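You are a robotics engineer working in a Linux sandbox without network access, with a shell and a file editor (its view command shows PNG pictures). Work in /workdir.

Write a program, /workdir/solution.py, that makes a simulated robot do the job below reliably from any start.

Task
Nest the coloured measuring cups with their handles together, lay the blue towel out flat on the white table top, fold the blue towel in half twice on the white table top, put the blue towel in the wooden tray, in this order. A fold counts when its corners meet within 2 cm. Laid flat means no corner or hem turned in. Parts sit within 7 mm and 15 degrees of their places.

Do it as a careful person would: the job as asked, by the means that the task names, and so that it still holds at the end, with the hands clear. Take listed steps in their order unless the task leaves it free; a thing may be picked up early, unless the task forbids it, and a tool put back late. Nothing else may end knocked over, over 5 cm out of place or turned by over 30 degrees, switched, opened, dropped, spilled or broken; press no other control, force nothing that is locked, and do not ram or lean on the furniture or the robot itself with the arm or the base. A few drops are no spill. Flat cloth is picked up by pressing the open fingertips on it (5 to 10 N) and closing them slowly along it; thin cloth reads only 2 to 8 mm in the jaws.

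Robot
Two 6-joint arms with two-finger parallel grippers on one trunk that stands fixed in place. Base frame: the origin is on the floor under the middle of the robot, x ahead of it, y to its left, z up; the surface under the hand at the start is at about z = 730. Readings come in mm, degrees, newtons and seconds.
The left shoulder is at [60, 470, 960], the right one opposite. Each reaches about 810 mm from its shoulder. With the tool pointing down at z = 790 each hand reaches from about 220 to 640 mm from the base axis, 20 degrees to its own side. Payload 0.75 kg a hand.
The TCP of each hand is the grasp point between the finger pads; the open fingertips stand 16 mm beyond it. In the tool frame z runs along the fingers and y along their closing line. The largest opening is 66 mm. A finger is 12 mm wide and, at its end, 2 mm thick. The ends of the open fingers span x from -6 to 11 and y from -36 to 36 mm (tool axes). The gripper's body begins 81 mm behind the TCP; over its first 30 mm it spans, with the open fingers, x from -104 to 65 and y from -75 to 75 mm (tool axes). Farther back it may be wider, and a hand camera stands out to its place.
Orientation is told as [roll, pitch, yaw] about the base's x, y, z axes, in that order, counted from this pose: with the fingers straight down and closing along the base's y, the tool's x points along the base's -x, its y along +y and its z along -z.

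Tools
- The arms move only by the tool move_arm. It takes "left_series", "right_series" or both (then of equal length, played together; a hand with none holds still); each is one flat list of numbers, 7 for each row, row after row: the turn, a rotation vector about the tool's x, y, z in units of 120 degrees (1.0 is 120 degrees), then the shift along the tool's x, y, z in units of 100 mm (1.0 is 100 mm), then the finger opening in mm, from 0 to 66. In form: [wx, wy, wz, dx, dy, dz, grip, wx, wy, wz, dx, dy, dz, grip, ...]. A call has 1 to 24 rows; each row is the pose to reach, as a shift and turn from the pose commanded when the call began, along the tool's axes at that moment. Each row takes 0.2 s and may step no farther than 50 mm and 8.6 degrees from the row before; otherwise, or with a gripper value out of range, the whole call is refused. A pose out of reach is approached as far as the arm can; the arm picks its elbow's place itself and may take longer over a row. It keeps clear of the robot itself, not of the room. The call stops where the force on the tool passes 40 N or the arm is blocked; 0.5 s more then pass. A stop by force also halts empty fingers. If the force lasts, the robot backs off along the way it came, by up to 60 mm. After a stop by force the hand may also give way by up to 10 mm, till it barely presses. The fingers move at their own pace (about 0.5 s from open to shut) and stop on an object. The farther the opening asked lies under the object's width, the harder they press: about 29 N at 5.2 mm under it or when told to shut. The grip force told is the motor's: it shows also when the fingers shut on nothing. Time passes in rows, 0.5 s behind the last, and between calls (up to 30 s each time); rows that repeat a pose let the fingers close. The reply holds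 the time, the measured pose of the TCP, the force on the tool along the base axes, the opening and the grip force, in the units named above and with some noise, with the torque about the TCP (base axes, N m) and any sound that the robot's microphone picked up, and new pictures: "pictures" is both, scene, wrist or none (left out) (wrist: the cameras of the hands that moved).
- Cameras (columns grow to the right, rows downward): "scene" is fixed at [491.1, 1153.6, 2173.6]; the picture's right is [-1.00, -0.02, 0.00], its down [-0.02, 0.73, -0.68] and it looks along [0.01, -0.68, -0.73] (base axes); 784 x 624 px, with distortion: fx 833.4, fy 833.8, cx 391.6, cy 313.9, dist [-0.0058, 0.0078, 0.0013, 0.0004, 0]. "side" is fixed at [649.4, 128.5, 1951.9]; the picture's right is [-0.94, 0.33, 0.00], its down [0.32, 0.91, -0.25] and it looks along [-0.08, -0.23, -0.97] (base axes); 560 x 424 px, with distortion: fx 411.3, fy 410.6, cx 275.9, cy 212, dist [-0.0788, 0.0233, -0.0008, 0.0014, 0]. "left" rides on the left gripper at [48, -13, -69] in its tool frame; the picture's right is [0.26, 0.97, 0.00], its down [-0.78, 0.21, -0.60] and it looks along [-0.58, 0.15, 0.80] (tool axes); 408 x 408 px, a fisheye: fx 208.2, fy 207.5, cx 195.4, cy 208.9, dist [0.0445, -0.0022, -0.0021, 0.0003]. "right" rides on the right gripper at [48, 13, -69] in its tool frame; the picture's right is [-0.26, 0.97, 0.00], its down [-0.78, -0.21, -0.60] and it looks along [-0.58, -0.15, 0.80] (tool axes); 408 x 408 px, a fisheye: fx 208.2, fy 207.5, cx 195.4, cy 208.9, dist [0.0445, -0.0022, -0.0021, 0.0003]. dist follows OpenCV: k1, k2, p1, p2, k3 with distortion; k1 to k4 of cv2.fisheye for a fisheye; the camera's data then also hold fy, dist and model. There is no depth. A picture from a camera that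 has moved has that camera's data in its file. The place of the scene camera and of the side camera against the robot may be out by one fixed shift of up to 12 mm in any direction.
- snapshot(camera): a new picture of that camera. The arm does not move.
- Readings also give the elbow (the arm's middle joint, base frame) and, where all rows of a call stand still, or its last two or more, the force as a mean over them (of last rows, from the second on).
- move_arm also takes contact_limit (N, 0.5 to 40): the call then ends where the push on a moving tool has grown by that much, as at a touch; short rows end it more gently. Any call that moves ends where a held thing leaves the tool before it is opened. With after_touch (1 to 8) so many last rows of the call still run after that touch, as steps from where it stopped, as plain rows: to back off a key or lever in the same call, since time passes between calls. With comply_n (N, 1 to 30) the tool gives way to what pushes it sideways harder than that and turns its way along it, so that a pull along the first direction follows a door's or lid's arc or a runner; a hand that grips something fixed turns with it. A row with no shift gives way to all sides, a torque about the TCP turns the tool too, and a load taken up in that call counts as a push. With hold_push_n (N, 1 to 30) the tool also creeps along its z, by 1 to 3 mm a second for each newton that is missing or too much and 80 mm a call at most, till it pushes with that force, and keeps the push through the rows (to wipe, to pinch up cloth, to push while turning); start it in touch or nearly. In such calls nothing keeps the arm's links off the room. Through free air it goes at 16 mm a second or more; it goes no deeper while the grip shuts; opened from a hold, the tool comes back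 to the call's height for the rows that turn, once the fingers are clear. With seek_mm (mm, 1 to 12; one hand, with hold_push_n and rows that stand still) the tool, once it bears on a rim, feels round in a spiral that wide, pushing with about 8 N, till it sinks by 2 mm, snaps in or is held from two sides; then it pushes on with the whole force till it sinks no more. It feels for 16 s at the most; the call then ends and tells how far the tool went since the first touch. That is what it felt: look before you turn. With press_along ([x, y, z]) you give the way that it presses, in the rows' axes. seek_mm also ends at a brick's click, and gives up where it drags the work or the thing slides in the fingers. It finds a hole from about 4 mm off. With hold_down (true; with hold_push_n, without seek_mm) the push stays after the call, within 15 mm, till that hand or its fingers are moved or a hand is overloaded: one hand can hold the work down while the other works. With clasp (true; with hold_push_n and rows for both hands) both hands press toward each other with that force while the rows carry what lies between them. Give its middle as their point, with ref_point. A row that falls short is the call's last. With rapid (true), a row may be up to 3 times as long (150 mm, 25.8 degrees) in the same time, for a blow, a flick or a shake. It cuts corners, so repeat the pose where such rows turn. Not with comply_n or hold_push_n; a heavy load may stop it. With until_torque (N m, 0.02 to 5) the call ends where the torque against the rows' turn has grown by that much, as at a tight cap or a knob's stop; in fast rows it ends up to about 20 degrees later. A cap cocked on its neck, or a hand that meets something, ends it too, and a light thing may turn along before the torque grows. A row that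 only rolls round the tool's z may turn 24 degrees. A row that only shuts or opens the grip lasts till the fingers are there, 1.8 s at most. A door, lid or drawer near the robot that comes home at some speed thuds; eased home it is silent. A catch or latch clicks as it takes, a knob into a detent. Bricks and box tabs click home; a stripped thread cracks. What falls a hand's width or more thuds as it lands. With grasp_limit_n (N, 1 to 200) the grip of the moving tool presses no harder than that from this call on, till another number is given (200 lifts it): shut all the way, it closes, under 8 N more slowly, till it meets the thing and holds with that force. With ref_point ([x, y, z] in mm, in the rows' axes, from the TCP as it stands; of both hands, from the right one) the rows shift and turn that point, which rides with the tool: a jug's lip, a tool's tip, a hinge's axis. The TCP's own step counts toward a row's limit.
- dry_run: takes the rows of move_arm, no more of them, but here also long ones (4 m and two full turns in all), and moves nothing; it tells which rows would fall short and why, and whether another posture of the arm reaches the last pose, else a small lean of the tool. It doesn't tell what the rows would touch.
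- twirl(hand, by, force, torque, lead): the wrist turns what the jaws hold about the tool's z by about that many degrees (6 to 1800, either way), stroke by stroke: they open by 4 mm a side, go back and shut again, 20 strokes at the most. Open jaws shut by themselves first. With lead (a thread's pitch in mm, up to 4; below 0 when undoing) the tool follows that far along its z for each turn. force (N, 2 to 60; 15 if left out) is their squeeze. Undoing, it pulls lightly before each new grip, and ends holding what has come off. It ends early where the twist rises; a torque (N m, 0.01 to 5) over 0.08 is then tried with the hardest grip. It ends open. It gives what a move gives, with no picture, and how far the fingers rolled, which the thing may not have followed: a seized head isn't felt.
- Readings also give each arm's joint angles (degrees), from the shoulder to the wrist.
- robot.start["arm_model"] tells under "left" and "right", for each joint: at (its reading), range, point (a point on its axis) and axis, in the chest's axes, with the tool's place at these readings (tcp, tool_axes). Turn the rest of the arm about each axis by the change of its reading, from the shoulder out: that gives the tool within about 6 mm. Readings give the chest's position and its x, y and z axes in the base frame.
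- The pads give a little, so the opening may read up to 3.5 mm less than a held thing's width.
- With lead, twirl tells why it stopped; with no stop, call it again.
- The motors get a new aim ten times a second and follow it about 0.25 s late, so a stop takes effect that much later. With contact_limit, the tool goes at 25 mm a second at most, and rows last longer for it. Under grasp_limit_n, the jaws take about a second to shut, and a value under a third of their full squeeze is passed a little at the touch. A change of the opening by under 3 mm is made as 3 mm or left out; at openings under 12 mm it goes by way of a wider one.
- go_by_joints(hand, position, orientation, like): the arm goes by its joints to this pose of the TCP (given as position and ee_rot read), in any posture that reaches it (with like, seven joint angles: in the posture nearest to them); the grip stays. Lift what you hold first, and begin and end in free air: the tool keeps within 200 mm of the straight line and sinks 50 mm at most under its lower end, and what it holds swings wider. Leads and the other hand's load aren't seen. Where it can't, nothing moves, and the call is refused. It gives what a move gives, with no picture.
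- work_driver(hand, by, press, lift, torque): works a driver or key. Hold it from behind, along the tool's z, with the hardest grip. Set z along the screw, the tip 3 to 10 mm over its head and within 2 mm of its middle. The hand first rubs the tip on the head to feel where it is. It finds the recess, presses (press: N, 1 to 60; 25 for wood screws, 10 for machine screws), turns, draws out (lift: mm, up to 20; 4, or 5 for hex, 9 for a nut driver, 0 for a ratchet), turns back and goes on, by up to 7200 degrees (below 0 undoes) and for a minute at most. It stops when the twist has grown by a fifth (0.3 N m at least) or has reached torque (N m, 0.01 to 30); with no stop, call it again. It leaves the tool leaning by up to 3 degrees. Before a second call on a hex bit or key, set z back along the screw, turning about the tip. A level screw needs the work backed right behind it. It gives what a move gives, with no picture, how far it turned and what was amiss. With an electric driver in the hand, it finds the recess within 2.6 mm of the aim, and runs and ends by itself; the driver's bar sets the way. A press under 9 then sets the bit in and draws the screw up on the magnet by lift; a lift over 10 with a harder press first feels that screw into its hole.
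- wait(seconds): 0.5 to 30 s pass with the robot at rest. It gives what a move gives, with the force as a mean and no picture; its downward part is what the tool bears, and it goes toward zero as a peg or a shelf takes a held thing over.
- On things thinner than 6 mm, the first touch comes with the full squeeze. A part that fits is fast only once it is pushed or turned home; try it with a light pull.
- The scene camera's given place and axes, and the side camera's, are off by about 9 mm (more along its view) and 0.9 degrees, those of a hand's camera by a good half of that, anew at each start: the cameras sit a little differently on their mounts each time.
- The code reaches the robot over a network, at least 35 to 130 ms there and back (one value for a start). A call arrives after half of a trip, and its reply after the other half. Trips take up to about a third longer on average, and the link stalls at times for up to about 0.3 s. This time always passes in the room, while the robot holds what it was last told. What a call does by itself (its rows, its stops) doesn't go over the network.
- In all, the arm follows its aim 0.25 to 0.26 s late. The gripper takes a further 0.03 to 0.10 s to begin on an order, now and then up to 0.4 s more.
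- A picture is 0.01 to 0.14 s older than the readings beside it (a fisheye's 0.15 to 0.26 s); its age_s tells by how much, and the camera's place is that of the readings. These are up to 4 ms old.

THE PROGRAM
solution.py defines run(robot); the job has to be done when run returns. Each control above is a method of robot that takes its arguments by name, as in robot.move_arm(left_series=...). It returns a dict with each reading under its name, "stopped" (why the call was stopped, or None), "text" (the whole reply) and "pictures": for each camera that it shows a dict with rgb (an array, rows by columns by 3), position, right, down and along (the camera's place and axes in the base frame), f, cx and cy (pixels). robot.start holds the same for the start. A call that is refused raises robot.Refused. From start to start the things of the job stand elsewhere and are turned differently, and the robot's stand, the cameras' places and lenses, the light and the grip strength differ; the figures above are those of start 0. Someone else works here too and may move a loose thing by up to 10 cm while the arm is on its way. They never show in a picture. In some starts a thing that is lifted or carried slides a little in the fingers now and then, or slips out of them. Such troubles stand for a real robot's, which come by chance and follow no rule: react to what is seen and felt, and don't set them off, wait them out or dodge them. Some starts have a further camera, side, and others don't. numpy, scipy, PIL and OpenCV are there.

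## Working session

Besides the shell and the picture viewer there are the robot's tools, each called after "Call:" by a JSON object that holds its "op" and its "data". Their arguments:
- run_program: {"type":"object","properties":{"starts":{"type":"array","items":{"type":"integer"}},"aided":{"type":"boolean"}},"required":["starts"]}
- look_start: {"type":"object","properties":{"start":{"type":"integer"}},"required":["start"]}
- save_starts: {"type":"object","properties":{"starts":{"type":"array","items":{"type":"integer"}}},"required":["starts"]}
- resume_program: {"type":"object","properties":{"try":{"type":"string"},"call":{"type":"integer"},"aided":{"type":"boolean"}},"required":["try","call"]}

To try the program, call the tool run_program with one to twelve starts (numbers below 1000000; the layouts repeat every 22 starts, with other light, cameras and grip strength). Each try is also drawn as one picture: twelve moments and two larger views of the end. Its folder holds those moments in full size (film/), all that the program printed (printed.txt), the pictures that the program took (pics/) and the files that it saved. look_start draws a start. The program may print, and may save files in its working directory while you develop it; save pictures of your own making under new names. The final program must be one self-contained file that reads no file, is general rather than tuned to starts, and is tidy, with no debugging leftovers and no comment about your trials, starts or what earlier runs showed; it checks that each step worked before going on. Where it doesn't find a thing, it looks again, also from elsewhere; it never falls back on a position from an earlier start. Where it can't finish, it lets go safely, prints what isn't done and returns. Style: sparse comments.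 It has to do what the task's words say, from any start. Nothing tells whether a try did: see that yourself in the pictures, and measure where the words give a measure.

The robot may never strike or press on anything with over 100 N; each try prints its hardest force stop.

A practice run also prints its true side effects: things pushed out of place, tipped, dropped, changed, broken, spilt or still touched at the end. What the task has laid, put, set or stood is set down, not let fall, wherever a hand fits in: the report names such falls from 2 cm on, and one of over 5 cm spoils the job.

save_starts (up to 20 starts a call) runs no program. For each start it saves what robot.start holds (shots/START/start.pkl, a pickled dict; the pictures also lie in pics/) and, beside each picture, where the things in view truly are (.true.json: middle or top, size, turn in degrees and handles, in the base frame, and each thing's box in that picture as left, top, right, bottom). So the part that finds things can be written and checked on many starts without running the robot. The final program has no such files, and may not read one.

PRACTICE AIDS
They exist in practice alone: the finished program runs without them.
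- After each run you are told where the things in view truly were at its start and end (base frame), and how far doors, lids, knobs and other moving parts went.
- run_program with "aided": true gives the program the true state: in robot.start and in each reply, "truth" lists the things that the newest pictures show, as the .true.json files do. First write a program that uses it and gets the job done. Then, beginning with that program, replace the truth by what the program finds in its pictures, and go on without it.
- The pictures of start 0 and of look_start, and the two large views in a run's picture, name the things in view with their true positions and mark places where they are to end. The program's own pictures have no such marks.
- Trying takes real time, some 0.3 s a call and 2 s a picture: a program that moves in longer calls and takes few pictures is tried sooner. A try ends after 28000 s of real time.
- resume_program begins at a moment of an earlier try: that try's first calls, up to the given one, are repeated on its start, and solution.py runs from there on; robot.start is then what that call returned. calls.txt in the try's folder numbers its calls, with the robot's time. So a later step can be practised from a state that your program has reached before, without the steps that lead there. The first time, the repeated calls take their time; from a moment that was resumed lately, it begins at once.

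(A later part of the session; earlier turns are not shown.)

```bash
cd /workdir && wc -l src/*.py dev/*.py && ls tmp/q && cat dev/ybase.py
```

```text
   152 src/p1_geom.py
   263 src/p2_arm.py
   349 src/p3_sight.py
   413 src/p4_cups.py
   219 src/p5_cloth.py
   132 src/p6_hands.py
   539 src/p7_towel.py
    25 src/p9_run.py
    30 dev/base0.py
    38 dev/cam0.py
    87 dev/cup0.py
   114 dev/devlib.py
    59 dev/e1.py
    18 dev/e10.py
    14 dev/e11.py
    23 dev/e12.py
    17 dev/e13.py
    19 dev/e14.py
    26 dev/e15.py
    18 dev/e16.py
    17 dev/e17.py
    17 dev/e18.py
    21 dev/e19.py
    54 dev/e2.py
    80 dev/e3.py
    26 dev/e4.py
    13 dev/e5.py
    18 dev/e6.py
    19 dev/e7.py
    16 dev/e8.py
    13 dev/e9.py
    80 dev/exp_base.py
     9 dev/full.py
    39 dev/g1.py
    17 dev/k1.py
    28 dev/kin0.py
  2092 dev/lib.py
    16 dev/mont.py
   189 dev/oldlib.py
     1 dev/styles.py
    33 dev/x1.py
    24 dev/x2.py
    96 dev/ybase.py
   188 dev/ybase_old.py
  5661 total
01.done
02.done
03.done
06.done
07.done
08.done
10.done
11.todo
12.todo
import os,glob,traceback
RUN,CALL='055_start72',427
def pop():
    for f in sorted(glob.glob('/workdir/tmp/q/*.todo')):
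        try: os.rename(f,f[:-5]+'.done'); return open(f[:-5]+'.done').read()
        except OSError: pass
class Lab(Towel):
    def setup(s,rec):
        s.rec=rec; s.G=gauge(RUN); s.heights=np.zeros(MAP.shape[:2],np.float32); s.lane=(-400,200); s.near=205
    def corners(s):
        s.rec.snapshot(camera='scene'); return carry(s.G,truth_towel(s.rec)['own_corners'])
    def tell(s,name,d=None):
        c=s.corners(); o=truth_towel(s.rec)
        if d is None: say(name,round(s.rec.t),'h',round(norm(c[0]-c[3])),round(norm(c[1]-c[2])),'|',round(norm(c[0]-c[1])),round(norm(c[2]-c[3])),(c-[0,0,730]).round().astype(int).tolist(),'top',o['top_z']); return c
        m=c[:3].mean(0); say(name,round(s.rec.t),'q',spread4(c),'q3',spread4(c[:3]),np.c_[(c-m)@heading(d),(c-m)@heading(d+90),c[:,2]-730].round().astype(int).tolist(),'top',o['top_z'],[a.width for a in s.rig.arms]); return c
    def shot(s,name,*cams):
        s.rig.note(s.rec.wait(seconds=0.5))
        for c in cams: s.rec.snapshot(camera=c)
        note(s.rec,name,tips=[tip_of(a.tool()) for a in s.rig.arms],w=[a.width for a in s.rig.arms])
    def finish1(s):
        cr=[e for e in pickle.load(open(f'/workdir/runs/{RUN}/res.pkl','rb')) if e['label']=='crease' and e['call']<CALL][-1]; ends=cr['ends']
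        s.find_crease=lambda *a:(ends.mean(0),norm(ends[1]-ends[0]),bearing(ends[1]-ends[0])+90,cr['leans']); s.pinch_crease=lambda *a:None
        s.fold(None,FOLDS[0]); del s.find_crease,s.pinch_crease
    def jaw(s,low,inward,opening,roll,lean=0,flip=0):
        between=math.cos(math.radians(roll))*heading(inward)+math.sin(math.radians(roll))*UP
        return tilted(fingertips(low+between*max(opening,3)/2,inward-90+flip,lean*(-1 if flip else 1)),roll,inward)
    def edge_pose(s,pin,inward,opening,high,most,lean=0):
        opening=max(opening,high+2); roll=min(most,math.degrees(math.asin(high/opening)))
        between=-math.cos(math.radians(roll))*heading(inward)+math.sin(math.radians(roll))*UP
        return tilted(fingertips(pin+between*opening/2,inward-90,lean),roll,inward)
    def spine(s,depth=22,inset=24,opening=40,high=4,most=30,push=4):
        rig,R=s.rig,s.rig.right; box=s.box=s.scan().rectangle(); s.tell('half',0); say('box',box[:,:2].round().tolist())
        s.e=e=unit(box[3]-box[0]); s.b=bearing(e)-90; s.i=i=heading(s.b); s.pin=pin=box[0]+inset*i+depth*e; s.inset=inset; s.rdepth=depth; P=lambda o:s.edge_pose(pin,s.b+90,o,high,most)
        hover(rig,{R:P(opening)},opening); alight(rig,{R:P(opening)}); s.shot('sp0','right')
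        os_=steps(opening,11); stroke(rig,{R:[shifted(P(o),UP*2) for o in os_]},os_,push); nip(rig,[R]); s.shot('sp1','right'); say('spine jaw',R.width,R.squeeze)
    def rpose(s,along,inward,h,tilt=25): return outstretched(s.rig.right,tilted(fingertips(s.pin+along*s.e+inward*s.i+UP*h,s.b),tilt,s.b+90))
    def lift(s,*pts):
        sweep(s.rig,[{s.rig.right:s.rpose(*p)} for p in pts],15)
    def lpose(s,along,depth,h,opening=30,roll=50,lean=0): return s.jaw(s.box[0]+along*s.e+depth*s.i+UP*h,s.b,opening,roll,lean,0)
    def rel(s,name):
        c=s.corners(); k=norm(c-s.box[3]).argsort(); c=c[k]-s.box[0]; r=np.c_[c@s.e,c@s.i,c[:,2]]; say(name,round(s.rec.t),r.round().astype(int).tolist(),[a.width for a in s.rig.arms]); return r
    def enter(s,along=75,depth=16,opening=30,roll=50):
        rig,L=s.rig,s.rig.left; P=lambda d,h:s.lpose(along,d,h,opening,roll); L.grip=opening
        bring(rig,{L:P(-40,80)}); rig.move(L,P(-25,45)); rig.lower({L:P(-20,3)},[20,10,1]); s.shot('out','left','scene')
        rig.move(L,P(depth,3),step=6); s.shot('in','left'); s.state=along,depth,opening,roll
    def trace(s,to,step=8):
        rig,L=s.rig,s.rig.left; along,depth,opening,roll=s.state; rig.move(L,s.lpose(to,depth,3,opening,roll),step=step); s.state=to,depth,opening,roll; s.shot('tr%d'%to,'left'); s.rel('traced')
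    def bite(s,depth=24):
        rig,L=s.rig,s.rig.left; along,_,opening,roll=s.state; rig.move(L,s.lpose(along,depth,3,opening,roll),step=4)
        os_=steps(opening,8); stroke(rig,{L:[s.lpose(along,depth,4,o,roll) for o in os_]},os_,0); nip(rig,[L]); s.shot('bite','left','scene'); r=s.rel('bitten')
    def page(s,*phis):
        C,B=s.box[3],s.box[1]; ax=unit(B-C); R=s.rig.right
        P=lambda f:C+turn(-f*ax)@(s.pin-C)+UP*3
        if P(30)[2]<TABLE: ax=-ax
        sweep(s.rig,[{R:outstretched(R,tilted(fingertips(P(f),s.b),22,s.b+90))} for f in phis],15)
    def underlay(s,back=35,depth=26,roll=35,phi=70):
        rig,L=s.rig,s.rig.left; along=norm(s.box[3]-s.box[0])-back; s.page(5,25,45,phi); s.shot('page','scene'); s.rel('page')
        P=lambda d,h,o=OPEN:s.lpose(along,d,h,o,roll); L.grip=OPEN
        bring(rig,{L:P(-40,85)}); rig.move(L,P(-22,50)); rig.lower({L:P(-12,3)},[22,10,1]); s.shot('out','left'); rig.move(L,P(depth,3),step=6); s.shot('in','left'); s.rel('in')
        s.page(50,30); s.shot('back','left'); s.rel('back')
        os_=steps(OPEN,8); stroke(rig,{L:[P(depth,4,o) for o in os_]},os_,0); nip(rig,[L]); s.shot('bite','left','scene'); s.rel('bitten')
    def tent(s,back=30,depth=40,push=6):
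        rig,L=s.rig,s.rig.left; pin=s.box[3]-back*s.e+depth*s.i
        for lean in range(0,-46,-3):
            P=lambda o:s.edge_pose(pin,s.b,o,4,20,lean)
            if max(strain(L,P(o)) for o in(66,11))<565: break
        hover(rig,{L:P(OPEN)},OPEN); alight(rig,{L:P(OPEN)}); os_=steps(OPEN,11); stroke(rig,{L:[shifted(P(o),UP*2) for o in os_]},os_,push); nip(rig,[L]); s.shot('bite','left','scene'); s.rel('bitten')
    def st(s,c,h,b,roll,dw=0):
        L,R=s.rig.arms; n=heading(b+90); c=at(c,TABLE+h); w=s.width+dw
        P={L:tilted(fingertips(c+w/2*n,b-90,12*heading(b)[0]),roll,b),R:tilted(fingertips(c-w/2*n+s.ahead*heading(b),b),22 if b<-40 else 15,b+90)}
        return {a:rolled(a,T,b) if b>-40 else outstretched(a,T) for a,T in P.items()}
    def udrape(s,width=170,o=(305,-65),B=0,ahead=0,depth=25):
        rig=s.rig; s.width,s.ahead,s.B=width,ahead,B; m=(tip_of(rig.left.wanted())+tip_of(rig.right.wanted()))/2; d=s.i-0.8*s.e; hang=292-depth+4; o=at(o,TABLE); D=heading(B)
        sweep(rig,[s.st(m+x*d,h,s.b+db,r,dw) for x,h,r,dw,db in((5,95,30,-8,3),(25,180,20,-3,15),(40,hang+30,10,0,35))])
        sweep(rig,[s.st(o+50*D,hang+45,B-25,10),s.st(o,hang+40,B,10)],14); s.shot('uhang','scene','left'); s.tell('uhang',B); say('span',norm(tip_of(rig.left.tool())-tip_of(rig.right.tool())),[a.force for a in rig.arms])
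        path=draping(hang,hang+35)[:6]
        sweep(rig,[s.st(o+x*D,h,B,10) for x,h in path],15); s.shot('ulaid','scene','left','right'); c=s.tell('ulaid',B)
        low=c[c[:,2]<760]; say('low',low.round().tolist(),'hands',[tip_of(a.tool()).round() for a in rig.arms]); s.low=low[low[:,2].argmin()]
    def uclose(s,back=22,aside=35,roll=35,high=7):
        rig=s.rig; B=s.B; D=heading(B); p=s.low+back*D-(aside+s.width/2)*heading(B+90)
        sweep(rig,[s.st(p+x*D,h,B,r) for x,h,r in((146-back,105,roll/2),(55,66,roll),(12,high+25,roll),(0,high+13,roll))],12)
        s.end=s.st(p,high,B,roll); rig.lower(s.end,[6,1]); s.shot('uclosed','scene','left','right'); s.tell('closed',B)
    def uopen(s):
        rig=s.rig; L,R=rig.arms; T=s.end; rig.follow({a:[shifted(T[a],UP*4)] for a in rig.arms}); rig.fingers(rig.arms,14)
        rig.follow({L:[shifted(T[L],UP*h-x*heading(s.B)) for x,h in((25,10),(40,30),(40,70))],R:[shifted(T[R],UP*h-x*heading(s.B+90)) for x,h in((18,14),(30,35),(34,70))]},step=10)
        s.shot('ufree','scene','left','right'); s.tell('quarter',s.B)
    def udrop(s):
        rig=s.rig; L,R=rig.arms; T=s.end; rig.fingers([L],OPEN); s.shot('udrop','left'); s.tell('dropped',s.B); rig.fingers([R],14)
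        rig.follow({L:[shifted(T[L],UP*h) for h in(12,30,70)],R:[shifted(T[R],UP*h-x*heading(s.B+90)) for x,h in((18,14),(30,35),(34,70))]},step=10)
        s.shot('ufree','scene','left','right'); s.tell('quarter',s.B)
def run(robot):
    global QUIET; QUIET=True
    rec=Rec(robot); rig=resume(rec,RUN,CALL); T=Lab(rig,[]); T.setup(rec); code=pop(); t0=time.time()
    try: exec(code,dict(globals(),T=T,rig=rig,rec=rec,L=rig.left,R=rig.right))
    except Exception as e: say(traceback.format_exc()[-500:])
    finally: rec.save(); pickle.dump(RES,open('res.pkl','wb')); say('clock',round(t0)%10000,round(time.time())%10000)
```

```bash
cd /workdir && cat src/p7_towel.py
```

```text
# ---------------------------------------------------------------- spreading, folding and stowing the towel

class Fold:
    """A fold made by pinching both ends of its crease, lifting, and laying the doubled towel down again.

    The crease ends up at place, with the cloth trailing toward the given bearing. The hands face each other (1) or
    stand back to back (-1). Stations are distances from place, heights, rolls of the hands, and the share of their
    lean that they keep: a hand that rights itself before the corners have landed makes them curl.
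    """

    def __init__(self, opening, push, insets, facing, place, room, trailing, stations):
        self.opening, self.push, self.insets, self.facing = opening, push, insets, facing
        self.place, self.room, self.trailing, self.stations = place, room, trailing, stations


FOLDS = [Fold(50, 6.0, (18, 18), 1, (340, -25), 166, -12,
              [(190, 230, 10, 1), (270, 225, 15, 1), (250, 202, 15, 1), (215, 190, 15, 1), (185, 173, 15, 1),
               (140, 140, 20, 0.85), (70, 70, 22, 0.5), (20, 10, 25, 0.25)]),
         Fold(66, 9.0, (17, 25), -1, (415, -95), 215, 45,
              [(100, 150, 10, 1), (185, 145, 15, 1), (172, 126, 15, 1), (142, 113, 15, 1), (115, 96, 18, 1),
               (70, 62, 22, 0.9), (20, 12, 22, 0.8)])]
SIZES = [(WIDTH - 7, LENGTH - 7), (LENGTH / 2 - 6, WIDTH - 2), (LENGTH / 2, WIDTH / 2)]
HANG = 262.0


class Towel:
    def __init__(self, rig, cups):
        self.rig, self.cups = rig, cups
        self.sides = {rig.left: 1, rig.right: -1}
        self.tray = self.heights = self.lane = self.near = None
        self.middle = -90.0
        self.laid = []
        self.misses = self.trails = self.lays = 0
        self.scoop = 42, 5, 68, 46, 4  # DEBUG

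    # What is where

    def look_at_tray(self, pictures=1):
        """Finds the tray and notes how high things stand on the table. Returns the pictures."""
        rig, arm, views = self.rig, self.rig.right, []
        arm.grip = OPEN
        place = at((450, -470), 0) if self.tray is None else self.tray[:3, 3]
        for aside in ((0, -70), (90, 0), (-90, 0), (0, 150)):
            bring(rig, {arm: outstretched(arm, fingertips(at(place[:2] + aside, TABLE + 270), 90))})
            views += rig.look(arm)
            tray = find_tray(views)
            if tray is not None:
                self.tray = tray
                if len(views) >= pictures and norm((tray[:3, 3] - place)[:2]) < 45 + 100 * (len(views) > 1):
                    break
        if self.tray is None:
            raise Trouble("the tray is not to be seen")
        outside = (np.abs(carry(inv(self.tray), MAP)[..., :2]) - np.array(TRAY[:2]) / 2).max(-1)
        self.heights = np.float32(np.where(outside > 0, 0, np.where(outside > -12, TRAY[2], TRAY_FLOOR)))
        for cup in self.cups:
            for point, radius in zip(*cup.footprint()):
                self.heights[norm((MAP - point)[..., :2]) < radius] = cup.foot + cup.height - TABLE
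        lane, ys = self.heights[:, np.abs(MAP[0, :, 0] - 430) < 150].any(1), MAP[:, 0, 1]
        self.lane = ys[lane & (ys < -90)].max(initial=-400), ys[lane & (ys > -90)].min(initial=220)
        self.middle = np.clip(np.mean(self.lane), -130, -55)
        return views

    def chart(self, *places):
        """Looks down from each of the places, which give a point and a yaw per arm."""
        views = []
        for place in places:
            for arm in place:
                arm.grip = OPEN
            bring(self.rig, {arm: outstretched(arm, fingertips(at(point, TABLE + 235), yaw)) for arm, (point, yaw) in place.items()})
            views += self.rig.look(*place)
        return Chart(views)

    def scan(self):
        chart = self.chart(*[{arm: ((x, self.middle + 15 + side * aside), -10 * side) for arm, side in self.sides.items()}
                             for x, aside in ((335, 150), (490, 170))])
        self.near = near_edge(chart.views) if self.near is None else self.near
        return chart

    def touches(self, T):
        points = carry(T, HAND)
        heights = on_map(cv2.dilate(self.heights, disc(7)), points[None])[0]
        return ((heights > TRAY_FLOOR) & (points[:, 2] < TABLE + heights + 8)).any()

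    # Taking hold and letting go

    def pinch_pose(self, arm, bites, slack=20, flips=(0,)):
        """The easiest pose for one of the pinches, each a point and the bearing of its ridge; or None."""
        options = []
        for rank, (point, yaw) in enumerate(bites):
            point = at(point, TABLE + min(TRAY_FLOOR, on_map(self.heights, point[None, None])[0, 0]))
            for twist, flip, lean in itertools.product(range(-slack, slack + 1, 10), flips, (0, 10, -10, 20, -20, 28, -28, 35, -35)):
                T = fingertips(point, yaw + twist + flip, lean)
                if strain(arm, T) < 578 and clearance(T) > 0:
                    options.append((15 * rank + abs(lean) + 2 * abs(twist) + 0.1 * flip + 0.6 * max(0, strain(arm, T) - 550), T))
        for _, T in sorted(options, key=lambda option: option[0]):
            qs = [reach_for(arm, shifted(T, UP * h)) for h in (0, 80)]
            if all(q is not None and arm.room(q) > 2 and q[4] > 12 for q in qs) and not self.touches(T):
                return T
        return None

    def bites(self, chart, corner):
        """Pinches at the corner; after a miss they lie farther in and come in the other order."""
        bites = [(point + heading(corner.inward) * 5 * (self.misses % 4), yaw) for point, yaw in chart.bites(corner, PINCH)]
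        return bites[::-1] if self.misses % 2 else bites

    def pinch(self, poses):
        rig, arms = self.rig, list(poses)
        hover(rig, poses, PINCH)
        alight(rig, poses)
        rub(rig, arms, 9, PRESS + 1.5 * (self.misses % 3))
        nip(rig, arms)
        print('   shut', [(arm.name, tip_of(poses[arm]).round(), arm.width, arm.squeeze) for arm in poses])  # DEBUG
        self.misses += 1
        if not all(arm.holds() for arm in arms):
            rub(rig, arms, PINCH)
            raise Trouble("a pinch missed the towel")
        sweep(rig, [{arm: shifted(arm.wanted(), UP * h) for arm in arms} for h in (8, 25, 70)], 35)
        note(rig.robot, 'pinch', w=[(arm.name, arm.width, arm.squeeze) for arm in poses])  # DEBUG
        self.misses = 0

    def withdraw(self, arms):
        """Opens the hands that are low and lifts them clear."""
        arms = [arm for arm in arms if tip_of(arm.wanted())[2] < TABLE + 110]
        if arms:
            self.rig.fingers(arms, PINCH)
            self.rig.follow({arm: [outstretched(arm, shifted(arm.wanted(), UP * h)) for h in (25, 100)] for arm in arms})

    def retried(self, arm, attempt):
        """Lets one hand try up to three times while the other keeps its hold."""
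        for retries in (2, 1, 0):
            try:
                return attempt()
            except Trouble as trouble:
                if not retries or not any(other.holds() for other in self.rig.arms if other is not arm):
                    raise
                print(trouble)
                self.withdraw([arm])

    def let_go(self):
        """Lays down whatever the hands still hold and lifts them clear."""
        rig, paths = self.rig, {}
        holding = [arm for arm in rig.arms if arm.holds()]
        self.withdraw([arm for arm in rig.arms if arm not in holding])
        if len(holding) == 1:
            park(rig, rig.left if holding[0] is rig.right else rig.right)
        for arm in holding:
            spot = tip = tip_of(arm.wanted())
            if tip[2] > TABLE + 130:
                aside = 180 if len(holding) == 2 else 80
                spot = at(tip[:2].clip((320, self.middle - aside), (520, self.middle + aside)), 0)
            low = TABLE + 18 + on_map(cv2.dilate(self.heights, disc(45)), spot[None, None])[0, 0]
            yaw = bearing(arm.wanted()[:3, 1]) - 90
            paths[arm] = [outstretched(arm, fingertips(at(spot, z), yaw)) for z in ((tip[2] + low) / 2, low)]
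        if holding:
            rig.follow(paths, step=25)
            self.withdraw(holding)

    # From a heap to a bare hem

    def grab(self, chart):
        """Pinches the heap with the right hand, best by the corner that has trailed. Else the left hand draws it nearer."""
        rig = self.rig
        corners = sorted(chart.corners, key=lambda corner: corner.tip[1] * (-1 if self.trails else 1) - 20 * corner.square)
        inside = MAP[cv2.erode(chart.mask, disc(20)) > 0][::60]
        spots = [self.bites(chart, corner) for corner in corners]
        spots += [[(point, 45), (point, -45)] for point in inside[norm(inside - rig.right.shoulder).argsort()]]
        for arm, other in (rig.arms[::-1], rig.arms):
            for bites in spots[self.misses // 2:] + spots:
                grasp = self.pinch_pose(arm, bites, 40)
                if grasp is not None:
                    park(rig, other)
                    self.pinch({arm: grasp})
                    if arm is rig.left:
                        sweep(rig, [{arm: outstretched(arm, fingertips(np.array([380, -60, TABLE + 250]), -45))}])
                    return
        raise Trouble("the towel is out of reach")

    def trail(self):
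        """Hangs the towel from the right hand and draws it out so that its lowest corner trails. Returns its length."""
        rig, left, right = self.rig, self.rig.left, self.rig.right
        top = np.array([360, 88, TABLE + 535])
        bring(rig, {right: outstretched(right, fingertips(np.array([380, -120, TABLE + 300]), 20, 20, 50))})
        sweep(rig, [{right: fingertips(top, 60, 80)}], 30)
        left.grip = OPEN
        bring(rig, {left: fingertips(np.array([370, 320, TABLE + 140]), -92, 40)})
        length = hanging_length(rig.look(left)[0], tip_of(right.tool()))
        note(rig.robot, 'hang', length=length, tip=tip_of(right.tool()))  # DEBUG
        scale = np.clip(length + 20, 320, 520)
        sweep(rig, [{right: outstretched(right, fingertips(np.array([x, top[1] - scale * run, TABLE + scale * height]), yaw, 22))}
                    for x, run, height, yaw in ((358, 0.04, 0.94, 65), (355, 0.21, 0.8, 75), (350, 0.58, 0.51, 90), (340, 0.94, 0.21, 90))])
        return length

    def take_end(self):
        """Pinches the trailing corner with the left hand."""
        left = self.rig.left
        chart = self.chart({left: ((310, 0), 0)}, {left: ((390, -60), 0)})
        corner = max(chart.corners, key=lambda corner: corner.tip[1], default=None)
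        if corner is None:
            raise Trouble("the towel's lowest corner is not to be seen")
        note(self.rig.robot, 'end', corner=corner.__dict__)  # DEBUG
        grasp = self.pinch_pose(left, self.bites(chart, corner), 40)
        if grasp is None:
            raise Trouble("the towel's lowest corner is out of reach")
        self.pinch({left: grasp})

    def take_hem(self):
        """Pinches the far end of the long hem that starts in the left hand. Returns the hem, or None if it is covered."""
        right = self.rig.right
        chart = self.chart({right: ((310, self.middle - 150), 10)}, {right: ((350, self.middle - 20), 20)})
        held = at(tip_of(self.rig.left.tool()), TABLE) + 28 * heading(90)
        options = [(chart.hem(held, corner.tip), corner) for corner in chart.corners
                   if 370 < norm(corner.tip - held) < 460 and corner.tip[0] < held[0] - 120]
        score, corner = max(options, key=lambda option: option[0], default=(0, None))
        note(self.rig.robot, 'hem', score=score, held=held, corner=corner and corner.__dict__)  # DEBUG
        grips = self.corner_grips(chart, {right: corner}, corner.tip - held) if score > 0.6 else None
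        if grips is None:
            return None
        self.pinch(grips)
        return corner.tip - held

    def double_over(self, chart):
        """Lays the towel out doubled along a diagonal, which bares a long hem, and opens it by that hem."""
        rig, left, right = self.rig, self.rig.left, self.rig.right
        self.laid = []
        self.grab(chart)
        if not right.holds():
            return self.let_go()
        length = self.trail()
        self.trails += 1
        if length < 395 - 5 * self.trails:
            return self.let_go()
        self.retried(left, self.take_end)
        self.trails = 0

        def pair(x, height, width):
            return {arm: outstretched(arm, fingertips(np.array([x, self.middle - 12 + side * width / 2, TABLE + height]), -90 * side, 10))
                    for arm, side in self.sides.items()}

        width = min(norm(tip_of(left.tool()) - tip_of(right.tool())), 410)
        sweep(rig, [pair(340, 240, width)], 25)
        width = tauten(rig, lambda width: pair(330, 320, width), width, 455, 18)
        self.drape_away(lambda x, height: pair(x, height, width), 235 if width > 385 else HANG)
        self.withdraw([right])
        hem = self.retried(right, self.take_hem)
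        return self.withdraw([left]) if hem is None else self.lay_roughly(hem)

    # From a bare hem to a flat towel

    def hems(self, chart):
        """Long hems that lie on top: how promising each is, its corners from the left, and whether it is the near one."""
        found = []
        for a, b in itertools.permutations(chart.corners, 2):
            if 335 < norm(b.tip - a.tip) < 455 and abs((b.tip - a.tip)[1]) > 200:
                score, near = chart.hem(a.tip, b.tip), b.tip[1] < a.tip[1]
                print('   hem', a.tip[:2], b.tip[:2], round(score, 2), a.square, b.square, round(chart.bulge(a.tip, b.tip)))  # DEBUG
                if score > 0.6:
                    score += 2 * (a.square and b.square) - chart.bulge(a.tip, b.tip) / 20
                    score -= 1.2 * (near == self.laid[-1] if self.laid else not near) + 2.5 * (self.laid[-3:] == [near] * 3)
                    found.append((score, (a, b) if near else (b, a), near))
        return sorted(found, key=lambda option: -option[0])

    @staticmethod
    def crease_lean(arm, point, yaw):
        return next((lean for lean in range(20, 36, 2) if strain(arm, fingertips(point, yaw, lean)) < 556), 36)

    def threshold(self):
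        """The least x at which the hands may start to lay the towel away from the robot."""
        return max(self.near - 20, 225)

    def site(self):
        """The middle of the place for the flat towel, and the bearing of its short sides."""
        free, taken = (cv2.distanceTransform(np.uint8(mask), cv2.DIST_L2, 5) * CELL for mask in (self.heights == 0, self.heights > 0))
        free -= taken
        s, t = np.meshgrid(np.linspace(-WIDTH / 2, WIDTH / 2 + 60, 12), [-LENGTH / 2, LENGTH / 2])
        best = -math.inf, None
        for angle in (-12, -8, -4, 0):
            d, n = heading(angle), heading(angle + 90)
            for x, y in itertools.product(range(390, 461, 10), range(-120, -29, 5)):
                middle = np.array([x, y, TABLE])
                sides = middle + s[..., None] * d + t[..., None] * n
                camera = middle - 110 * d + (LENGTH / 2 + 45) * n
                ends = {arm: middle - side * 126 * d for arm, side in self.sides.items()}
                ends = {arm: fingertips(end, angle, self.crease_lean(arm, end, angle)) for arm, end in ends.items()}
                far_corner = norm((middle + WIDTH / 2 * d + LENGTH / 2 * n - self.rig.left.shoulder)[:2])
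                margins = np.array([on_map(free, sides).min(), 15 + on_map(free, camera[None, None]).min(),
                                    sides[..., 0].min() - self.near + 15, max(10, 655 - far_corner),
                                    590 - max(strain(arm, T) for arm, T in ends.items()), 20 + 2 * clearance(ends[self.rig.left]), -45 - y])
                best = max(best, (-np.exp(-margins / 10).sum(), (middle, angle)), key=lambda option: option[0])
        return best[1]

    def corner_grips(self, chart, corners, hem):
        """Pinches at the corners whose ridges run along the hem between them, or None."""
        poses = {}
        for arm, corner in corners.items():
            bites = sorted(self.bites(chart, corner), key=lambda bite: -abs(heading(bite[1]) @ hem))
            poses[arm] = self.pinch_pose(arm, bites, 30, (0, 180))
        return None if any(T is None for T in poses.values()) else poses

    def holding(self, hem, middle, angle, slack):
        """The distance at which the hands about stretch the hem, and their poses as they carry it across the given place."""
        rig, d, n = self.rig, heading(angle), heading(angle + 90)
        yaws = {arm: side * np.clip(side * (yaw_at(arm, arm.wanted()) + wrap(angle - 90 - bearing(hem))), -170, 100)
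                for arm, side in self.sides.items()}

        def pair(s, height, width, tilt=0):
            return {arm: outstretched(arm, tilted(fingertips(middle + s * d + side * width / 2 * n + UP * height, yaws[arm]), tilt, angle))
                    for arm, side in self.sides.items()}

        return norm(tip_of(rig.left.wanted()) - tip_of(rig.right.wanted())) + np.clip(LENGTH - 7 - norm(hem), 0, slack), pair

    def drape_away(self, pair, hang):
        """Lays hanging cloth down from the table's near edge on. pair gives the hands' poses for an x and a height."""
        start = self.threshold()
        sweep(self.rig, [pair(start, 1.25 * hang)], 30)
        sweep(self.rig, [pair(start + x, height) for x, height in draping(hang, hang + 65)])

    def lay_roughly(self, hem):
        """Lays the towel away from the robot by the corners in the hands, which leaves the other two clean."""
        rig = self.rig
        width, pair = self.holding(hem, np.array([0, self.middle, TABLE]), 0, 10)
        self.laid.append(False)
        self.used = 'rough'  # DEBUG
        sweep(rig, [pair(370, 200, width - 10)], 30)
        width = tauten(rig, lambda width: pair(400, 320, width), width - 6, width + 30, 9)
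        self.drape_away(lambda x, height: pair(x, height, width), HANG)
        self.withdraw(rig.arms)

    def lay_flat(self, corners):
        """Lifts the towel by its clean near hem and draws it down toward the robot. Tells whether it could try."""
        rig, poses = self.rig, {}
        for (arm, side), corner in zip(self.sides.items(), corners):
            yaw = corner.inward - 45 * side
            point = corner.apex + 11 * heading(yaw) + (3 + PINCH / 2 + 2 * (self.misses % 4)) * heading(yaw + 90 * side)
            poses[arm] = self.pinch_pose(arm, [(point, yaw)], 0, (0, 180))
            if poses[arm] is None:
                return False
        self.used = 'F'  # DEBUG
        middle, angle = self.site()
        d, n, hang = heading(angle), heading(angle + 90), WIDTH - PINCH - 6
        self.pinch(poses)
        width, pair = self.holding(corners[1].tip - corners[0].tip, middle, angle, 50)
        self.laid.append(True)
        self.lays += 1
        sweep(rig, [pair(-30, 200, width - 10)], 30)
        width = tauten(rig, lambda width: pair(60, 320, width), width - 6, width + 5, 11)
        start = next(s for s in range(290, 0, -10) if norm((middle + s * d + width / 2 * n - rig.left.shoulder)[:2]) < 735)
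        end = WIDTH / 2 - hang
        sweep(rig, [pair(start, 1.2 * hang, width)], 30)
        rig.note(rig.robot.wait(seconds=0.7))
        probe(rig, 'hanging', 'scene')  # DEBUG
        sweep(rig, [pair(start - s, height, width, -30 * np.clip(1.5 - 2 * height / hang, 0, 1))
                    for s, height in draping(hang, start - end + 6)])
        for arm in rig.arms:
            arm.trim()
        sweep(rig, [pair(end - 6, 10, width, -30), pair(end, 3, width)], 6)
        # The inner fingertips stay put while the outer ones smooth the hem down.
        rub(rig, rig.arms, PINCH + 8, 6, -(PINCH / 2 + 10) * d)
        rise(rig, rig.arms)
        return True

    def spread(self, chart):
        """Takes one step toward a flat towel. A hem that hung free in one lay is clean for the next."""
        if len(self.laid) < 9 and not self.trails and chart.area > 0.4 * LENGTH * WIDTH:
            for _, corners, near in self.hems(chart):
                clean = all(corner.square for corner in corners) and (self.laid or chart.area > 0.9 * LENGTH * WIDTH)
                if near and clean and self.misses % 4 < 3 and self.lay_flat(corners):
                    return
                hem = corners[1].tip - corners[0].tip
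                grips = self.corner_grips(chart, dict(zip(self.rig.arms, corners)), hem)
                if grips is not None:
                    self.pinch(grips)
                    return self.lay_roughly(hem)
        return self.double_over(chart)

    def close_up(self, arm, corner):
        """A pose from which the hand's camera sees the corner from near by."""
        for yaw in np.array([0, -45, 45, -90, 90, -135, 135]) * self.sides[arm]:
            T = outstretched(arm, fingertips(corner - 45 * heading(yaw) + UP * 55, yaw))
            if clearance(T) > 0 and not self.touches(T) and reach_for(arm, T) is not None:
                return T
        return outstretched(arm, fingertips(corner + UP * 135, 0))

    def corner_views(self, box):
        rig, views = self.rig, []
        for corners in ((box[3], box[2]), (box[0], box[1])):
            poses = {arm: self.close_up(arm, corner) for arm, corner in zip(rig.arms, corners)}
            bring(rig, {arm: shifted(T, UP * 60) for arm, T in poses.items()})
            rig.follow({arm: [T] for arm, T in poses.items()})
            views += rig.look(*rig.arms)
            rig.follow({arm: [shifted(T, UP * 60)] for arm, T in poses.items()})
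        return views

    def lies_flat(self, chart):
        """A white corner looks blunt from afar, so a doubtful one is looked at from near by."""
        leeway = 2 * max(0, self.lays - 10)
        error, blunt = chart.flaws(*SIZES[0])
        if error > 12 + leeway or blunt > 17 + leeway or chart.area < (0.95 - leeway / 400) * LENGTH * WIDTH:
            return False
        if abs(bearing(np.diff(chart.rectangle(), axis=0)[0]) + 95) > 25:
            return False
        return blunt < 7 + leeway or Chart(chart.views + self.corner_views(chart.rectangle())).flaws(*SIZES[0])[1] < 8.5 + leeway

    # Folding

    def bar(self, fold, centre, width, trailing, leans, roll=0):
        """The hands' poses at the two ends of a crease."""
        return {arm: tilted(fingertips(centre + side * width / 2 * heading(trailing + 90), trailing - 90 * side * fold.facing,
                                       side * fold.facing * lean), roll, trailing)
                for (arm, side), lean in zip(self.sides.items(), leans)}

    def find_crease(self, chart, fold):
        """Brings the hands over the towel's middle line. Returns its middle, their distance, its normal and their leans."""
        rig, box = self.rig, chart.rectangle()
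        ends = np.array([box[0] + box[1], box[2] + box[3]]) / 2
        along = unit(ends[1] - ends[0])
        aside = np.cross(UP, along)
        stripe = math.copysign(6.5, dark_stripe(chart.shade, ends.mean(0) - 35 * along, aside, along))
        ends += np.outer([fold.insets[0], -fold.insets[1]], along)
        width = norm(ends[1] - ends[0])
        leans = np.array([self.crease_lean(arm, end, bearing(along)) for arm, end in zip(rig.arms, ends)])
        leans[0] = max(leans[0], leans[1] - 3 * fold.facing)
        # The checks, seen from near by, mark the middle line more finely than the outline does.
        hover(rig, self.bar(fold, ends.mean(0), width, bearing(aside), leans), fold.opening)
        shade = mosaic(rig.look(*rig.arms), blueness, TABLE + 2)[0]
        shifts = np.array([dark_stripe(shade, end, aside, way * along) for end, way in zip(ends, (1, -1))]) - stripe
        ends += np.outer(((shifts + CHECKS / 2) % CHECKS - CHECKS / 2).clip(-9, 9), aside)
        note(rig.robot, 'crease', ends=ends, shifts=shifts, stripe=stripe, box=box, leans=leans)  # DEBUG
        return ends.mean(0), width, bearing(ends[1] - ends[0]) + 90, leans

    def pinch_crease(self, poses, fold):
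        rig = self.rig
        alight(rig, poses)
        rub(rig, rig.arms, 11, fold.push)
        nip(rig, rig.arms)

    def fold(self, chart, fold):
        """Halves the towel from left to right."""
        rig = self.rig
        middle, width, lying, leans = self.find_crease(chart, fold)
        self.pinch_crease(self.bar(fold, middle, width, lying, leans), fold)
        probe(rig, 'shut', 'left', 'right')  # DEBUG
        if not all(arm.holds() and arm.width < 15 for arm in rig.arms):
            rub(rig, rig.arms, fold.opening, fold.push)
            rise(rig, rig.arms)
            raise Trouble("the crease did not come up between the fingers")
        d = heading(fold.trailing)
        place = at((fold.place[0], min(fold.place[1], self.lane[1] - fold.room)), TABLE)
        stations = [(middle + UP * h, width + wider, lying, leans, 0) for h, wider in ((10, 0), (40, 2), (fold.stations[0][1] - 12, 4))]
        stations += [(place + s * d + UP * height, width + 4, fold.trailing if k else (lying + fold.trailing) / 2, share * leans, roll)
                     for k, (s, height, roll, share) in enumerate(fold.stations)]
        stations = [{arm: rolled(arm, T, station[2]) for arm, T in self.bar(fold, *station).items()} for station in stations]
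        sweep(rig, stations[:5])
        probe(rig, 'hanging', 'scene')  # DEBUG
        sweep(rig, stations[5:], 15)
        probe(rig, 'landed', 'scene')  # DEBUG
        rig.fingers(rig.arms, 24)
        rig.follow({arm: [outstretched(arm, shifted(T, UP * height - s * d)) for s, height in ((22, 14), (34, 70))]
                    for arm, T in stations[-1].items()}, step=15)

    # Stowing

    def scoop_up(self, box):
        """Takes the folded towel by its short open edge, which clamps all four layers, and lifts it."""
        rig, arm = self.rig, self.rig.right
        depth, push, aside = self.scoop[:3]
        inward = bearing(box[2] - box[1]) + 90
        pin = box[2] + aside * heading(inward + 90) + depth * heading(inward)
        hover(rig, {arm: scooping(pin, inward, OPEN)}, OPEN)
        alight(rig, {arm: scooping(pin, inward, OPEN)})
        openings = steps(OPEN, 14)
        stroke(rig, {arm: [shifted(scooping(pin, inward, opening), UP * 2) for opening in openings]}, openings, push)
        nip(rig, [arm])
        probe(rig, 'scooped', 'right')  # DEBUG
        sweep(rig, [{arm: outstretched(arm, scooping(pin + s * heading(inward) + UP * height, inward, 0))}
                    for s, height in ((0, 12), (10, 70), (50, 160), (70, 235))])
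        probe(rig, 'lifted', 'scene')  # DEBUG

    def lay_down(self, middle, inward):
        """Lays the folded towel down as it lay before, around this middle and drawn against the given bearing."""
        rig, arm, d = self.rig, self.rig.right, heading(inward)
        depth, _, aside, opening, push = self.scoop
        pin, hang = middle - (LENGTH / 4 - depth) * d + (aside - WIDTH / 4) * heading(inward + 90), LENGTH / 2 - depth + 7
        path = [(hang + 20, hang + 55)] + [(hang + 20 - s, height) for s, height in draping(hang, hang + 20)]
        stations = [{arm: rolled(arm, scooping(pin + s * d + UP * height, inward, 0, 10), inward)} for s, height in path]
        sweep(rig, stations[:1])
        probe(rig, 'hanging', 'scene')  # DEBUG
        sweep(rig, stations[1:], 15)
        rig.lower({arm: scooping(pin, inward, 0, 10)}, [12, 3])
        probe(rig, 'landed', 'scene')  # DEBUG
        openings = steps(6, opening)
        stroke(rig, {arm: [shifted(scooping(pin, inward, opening, 10), UP * 3) for opening in openings]}, openings, push)
        rise(rig, [arm], 80)

    def stow(self, box):
        park(self.rig, self.rig.left)
        self.look_at_tray()
        self.scoop_up(box)
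        self.lay_down(self.tray[:3, 3], yaw_of(self.tray) + 180 * (self.tray[0, 3] < 485))

    def stowed(self):
        """Tells whether the towel lies folded within the tray, and returns what is seen of it."""
        chart = Chart(self.look_at_tray(2), TABLE + TRAY_FLOOR + 3)
        inside = chart.whole and (np.abs(carry(inv(self.tray), chart.outline)[:, :2]) < np.array(TRAY[:2]) / 2 - 5).all()
        return inside and self.folded(chart, 2), chart

    @staticmethod
    def folded(chart, folds):
        error, blunt = chart.flaws(*SIZES[folds])
        return error < 15 and blunt < 17

    def finish(self):
        folds = None
        for _ in range(45):
            try:
                if self.tray is None:
                    self.look_at_tray()
                chart = self.scan()
                if not chart.whole:
                    chart = Chart(chart.views + self.look_at_tray(2))
                if not chart.found:
                    raise Trouble("the towel is not to be seen")
                stages = () if folds is None or on_map(self.heights, chart.outline[None]).any() else range(max(folds, 1), min(folds + 2, 3))
                folds = next((stage for stage in stages if self.folded(chart, stage)), None)
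                if folds is None and self.lies_flat(chart):
                    folds, self.laid = 0, []
                if folds is None:
                    self.spread(chart)
                elif folds < 2:
                    self.fold(chart, FOLDS[folds])
                else:
                    self.stow(chart.rectangle())
                    if self.stowed()[0]:
                        return
            except Trouble as trouble:
                print(trouble)
                self.let_go()
        raise Trouble("the towel is not folded in the tray")
```

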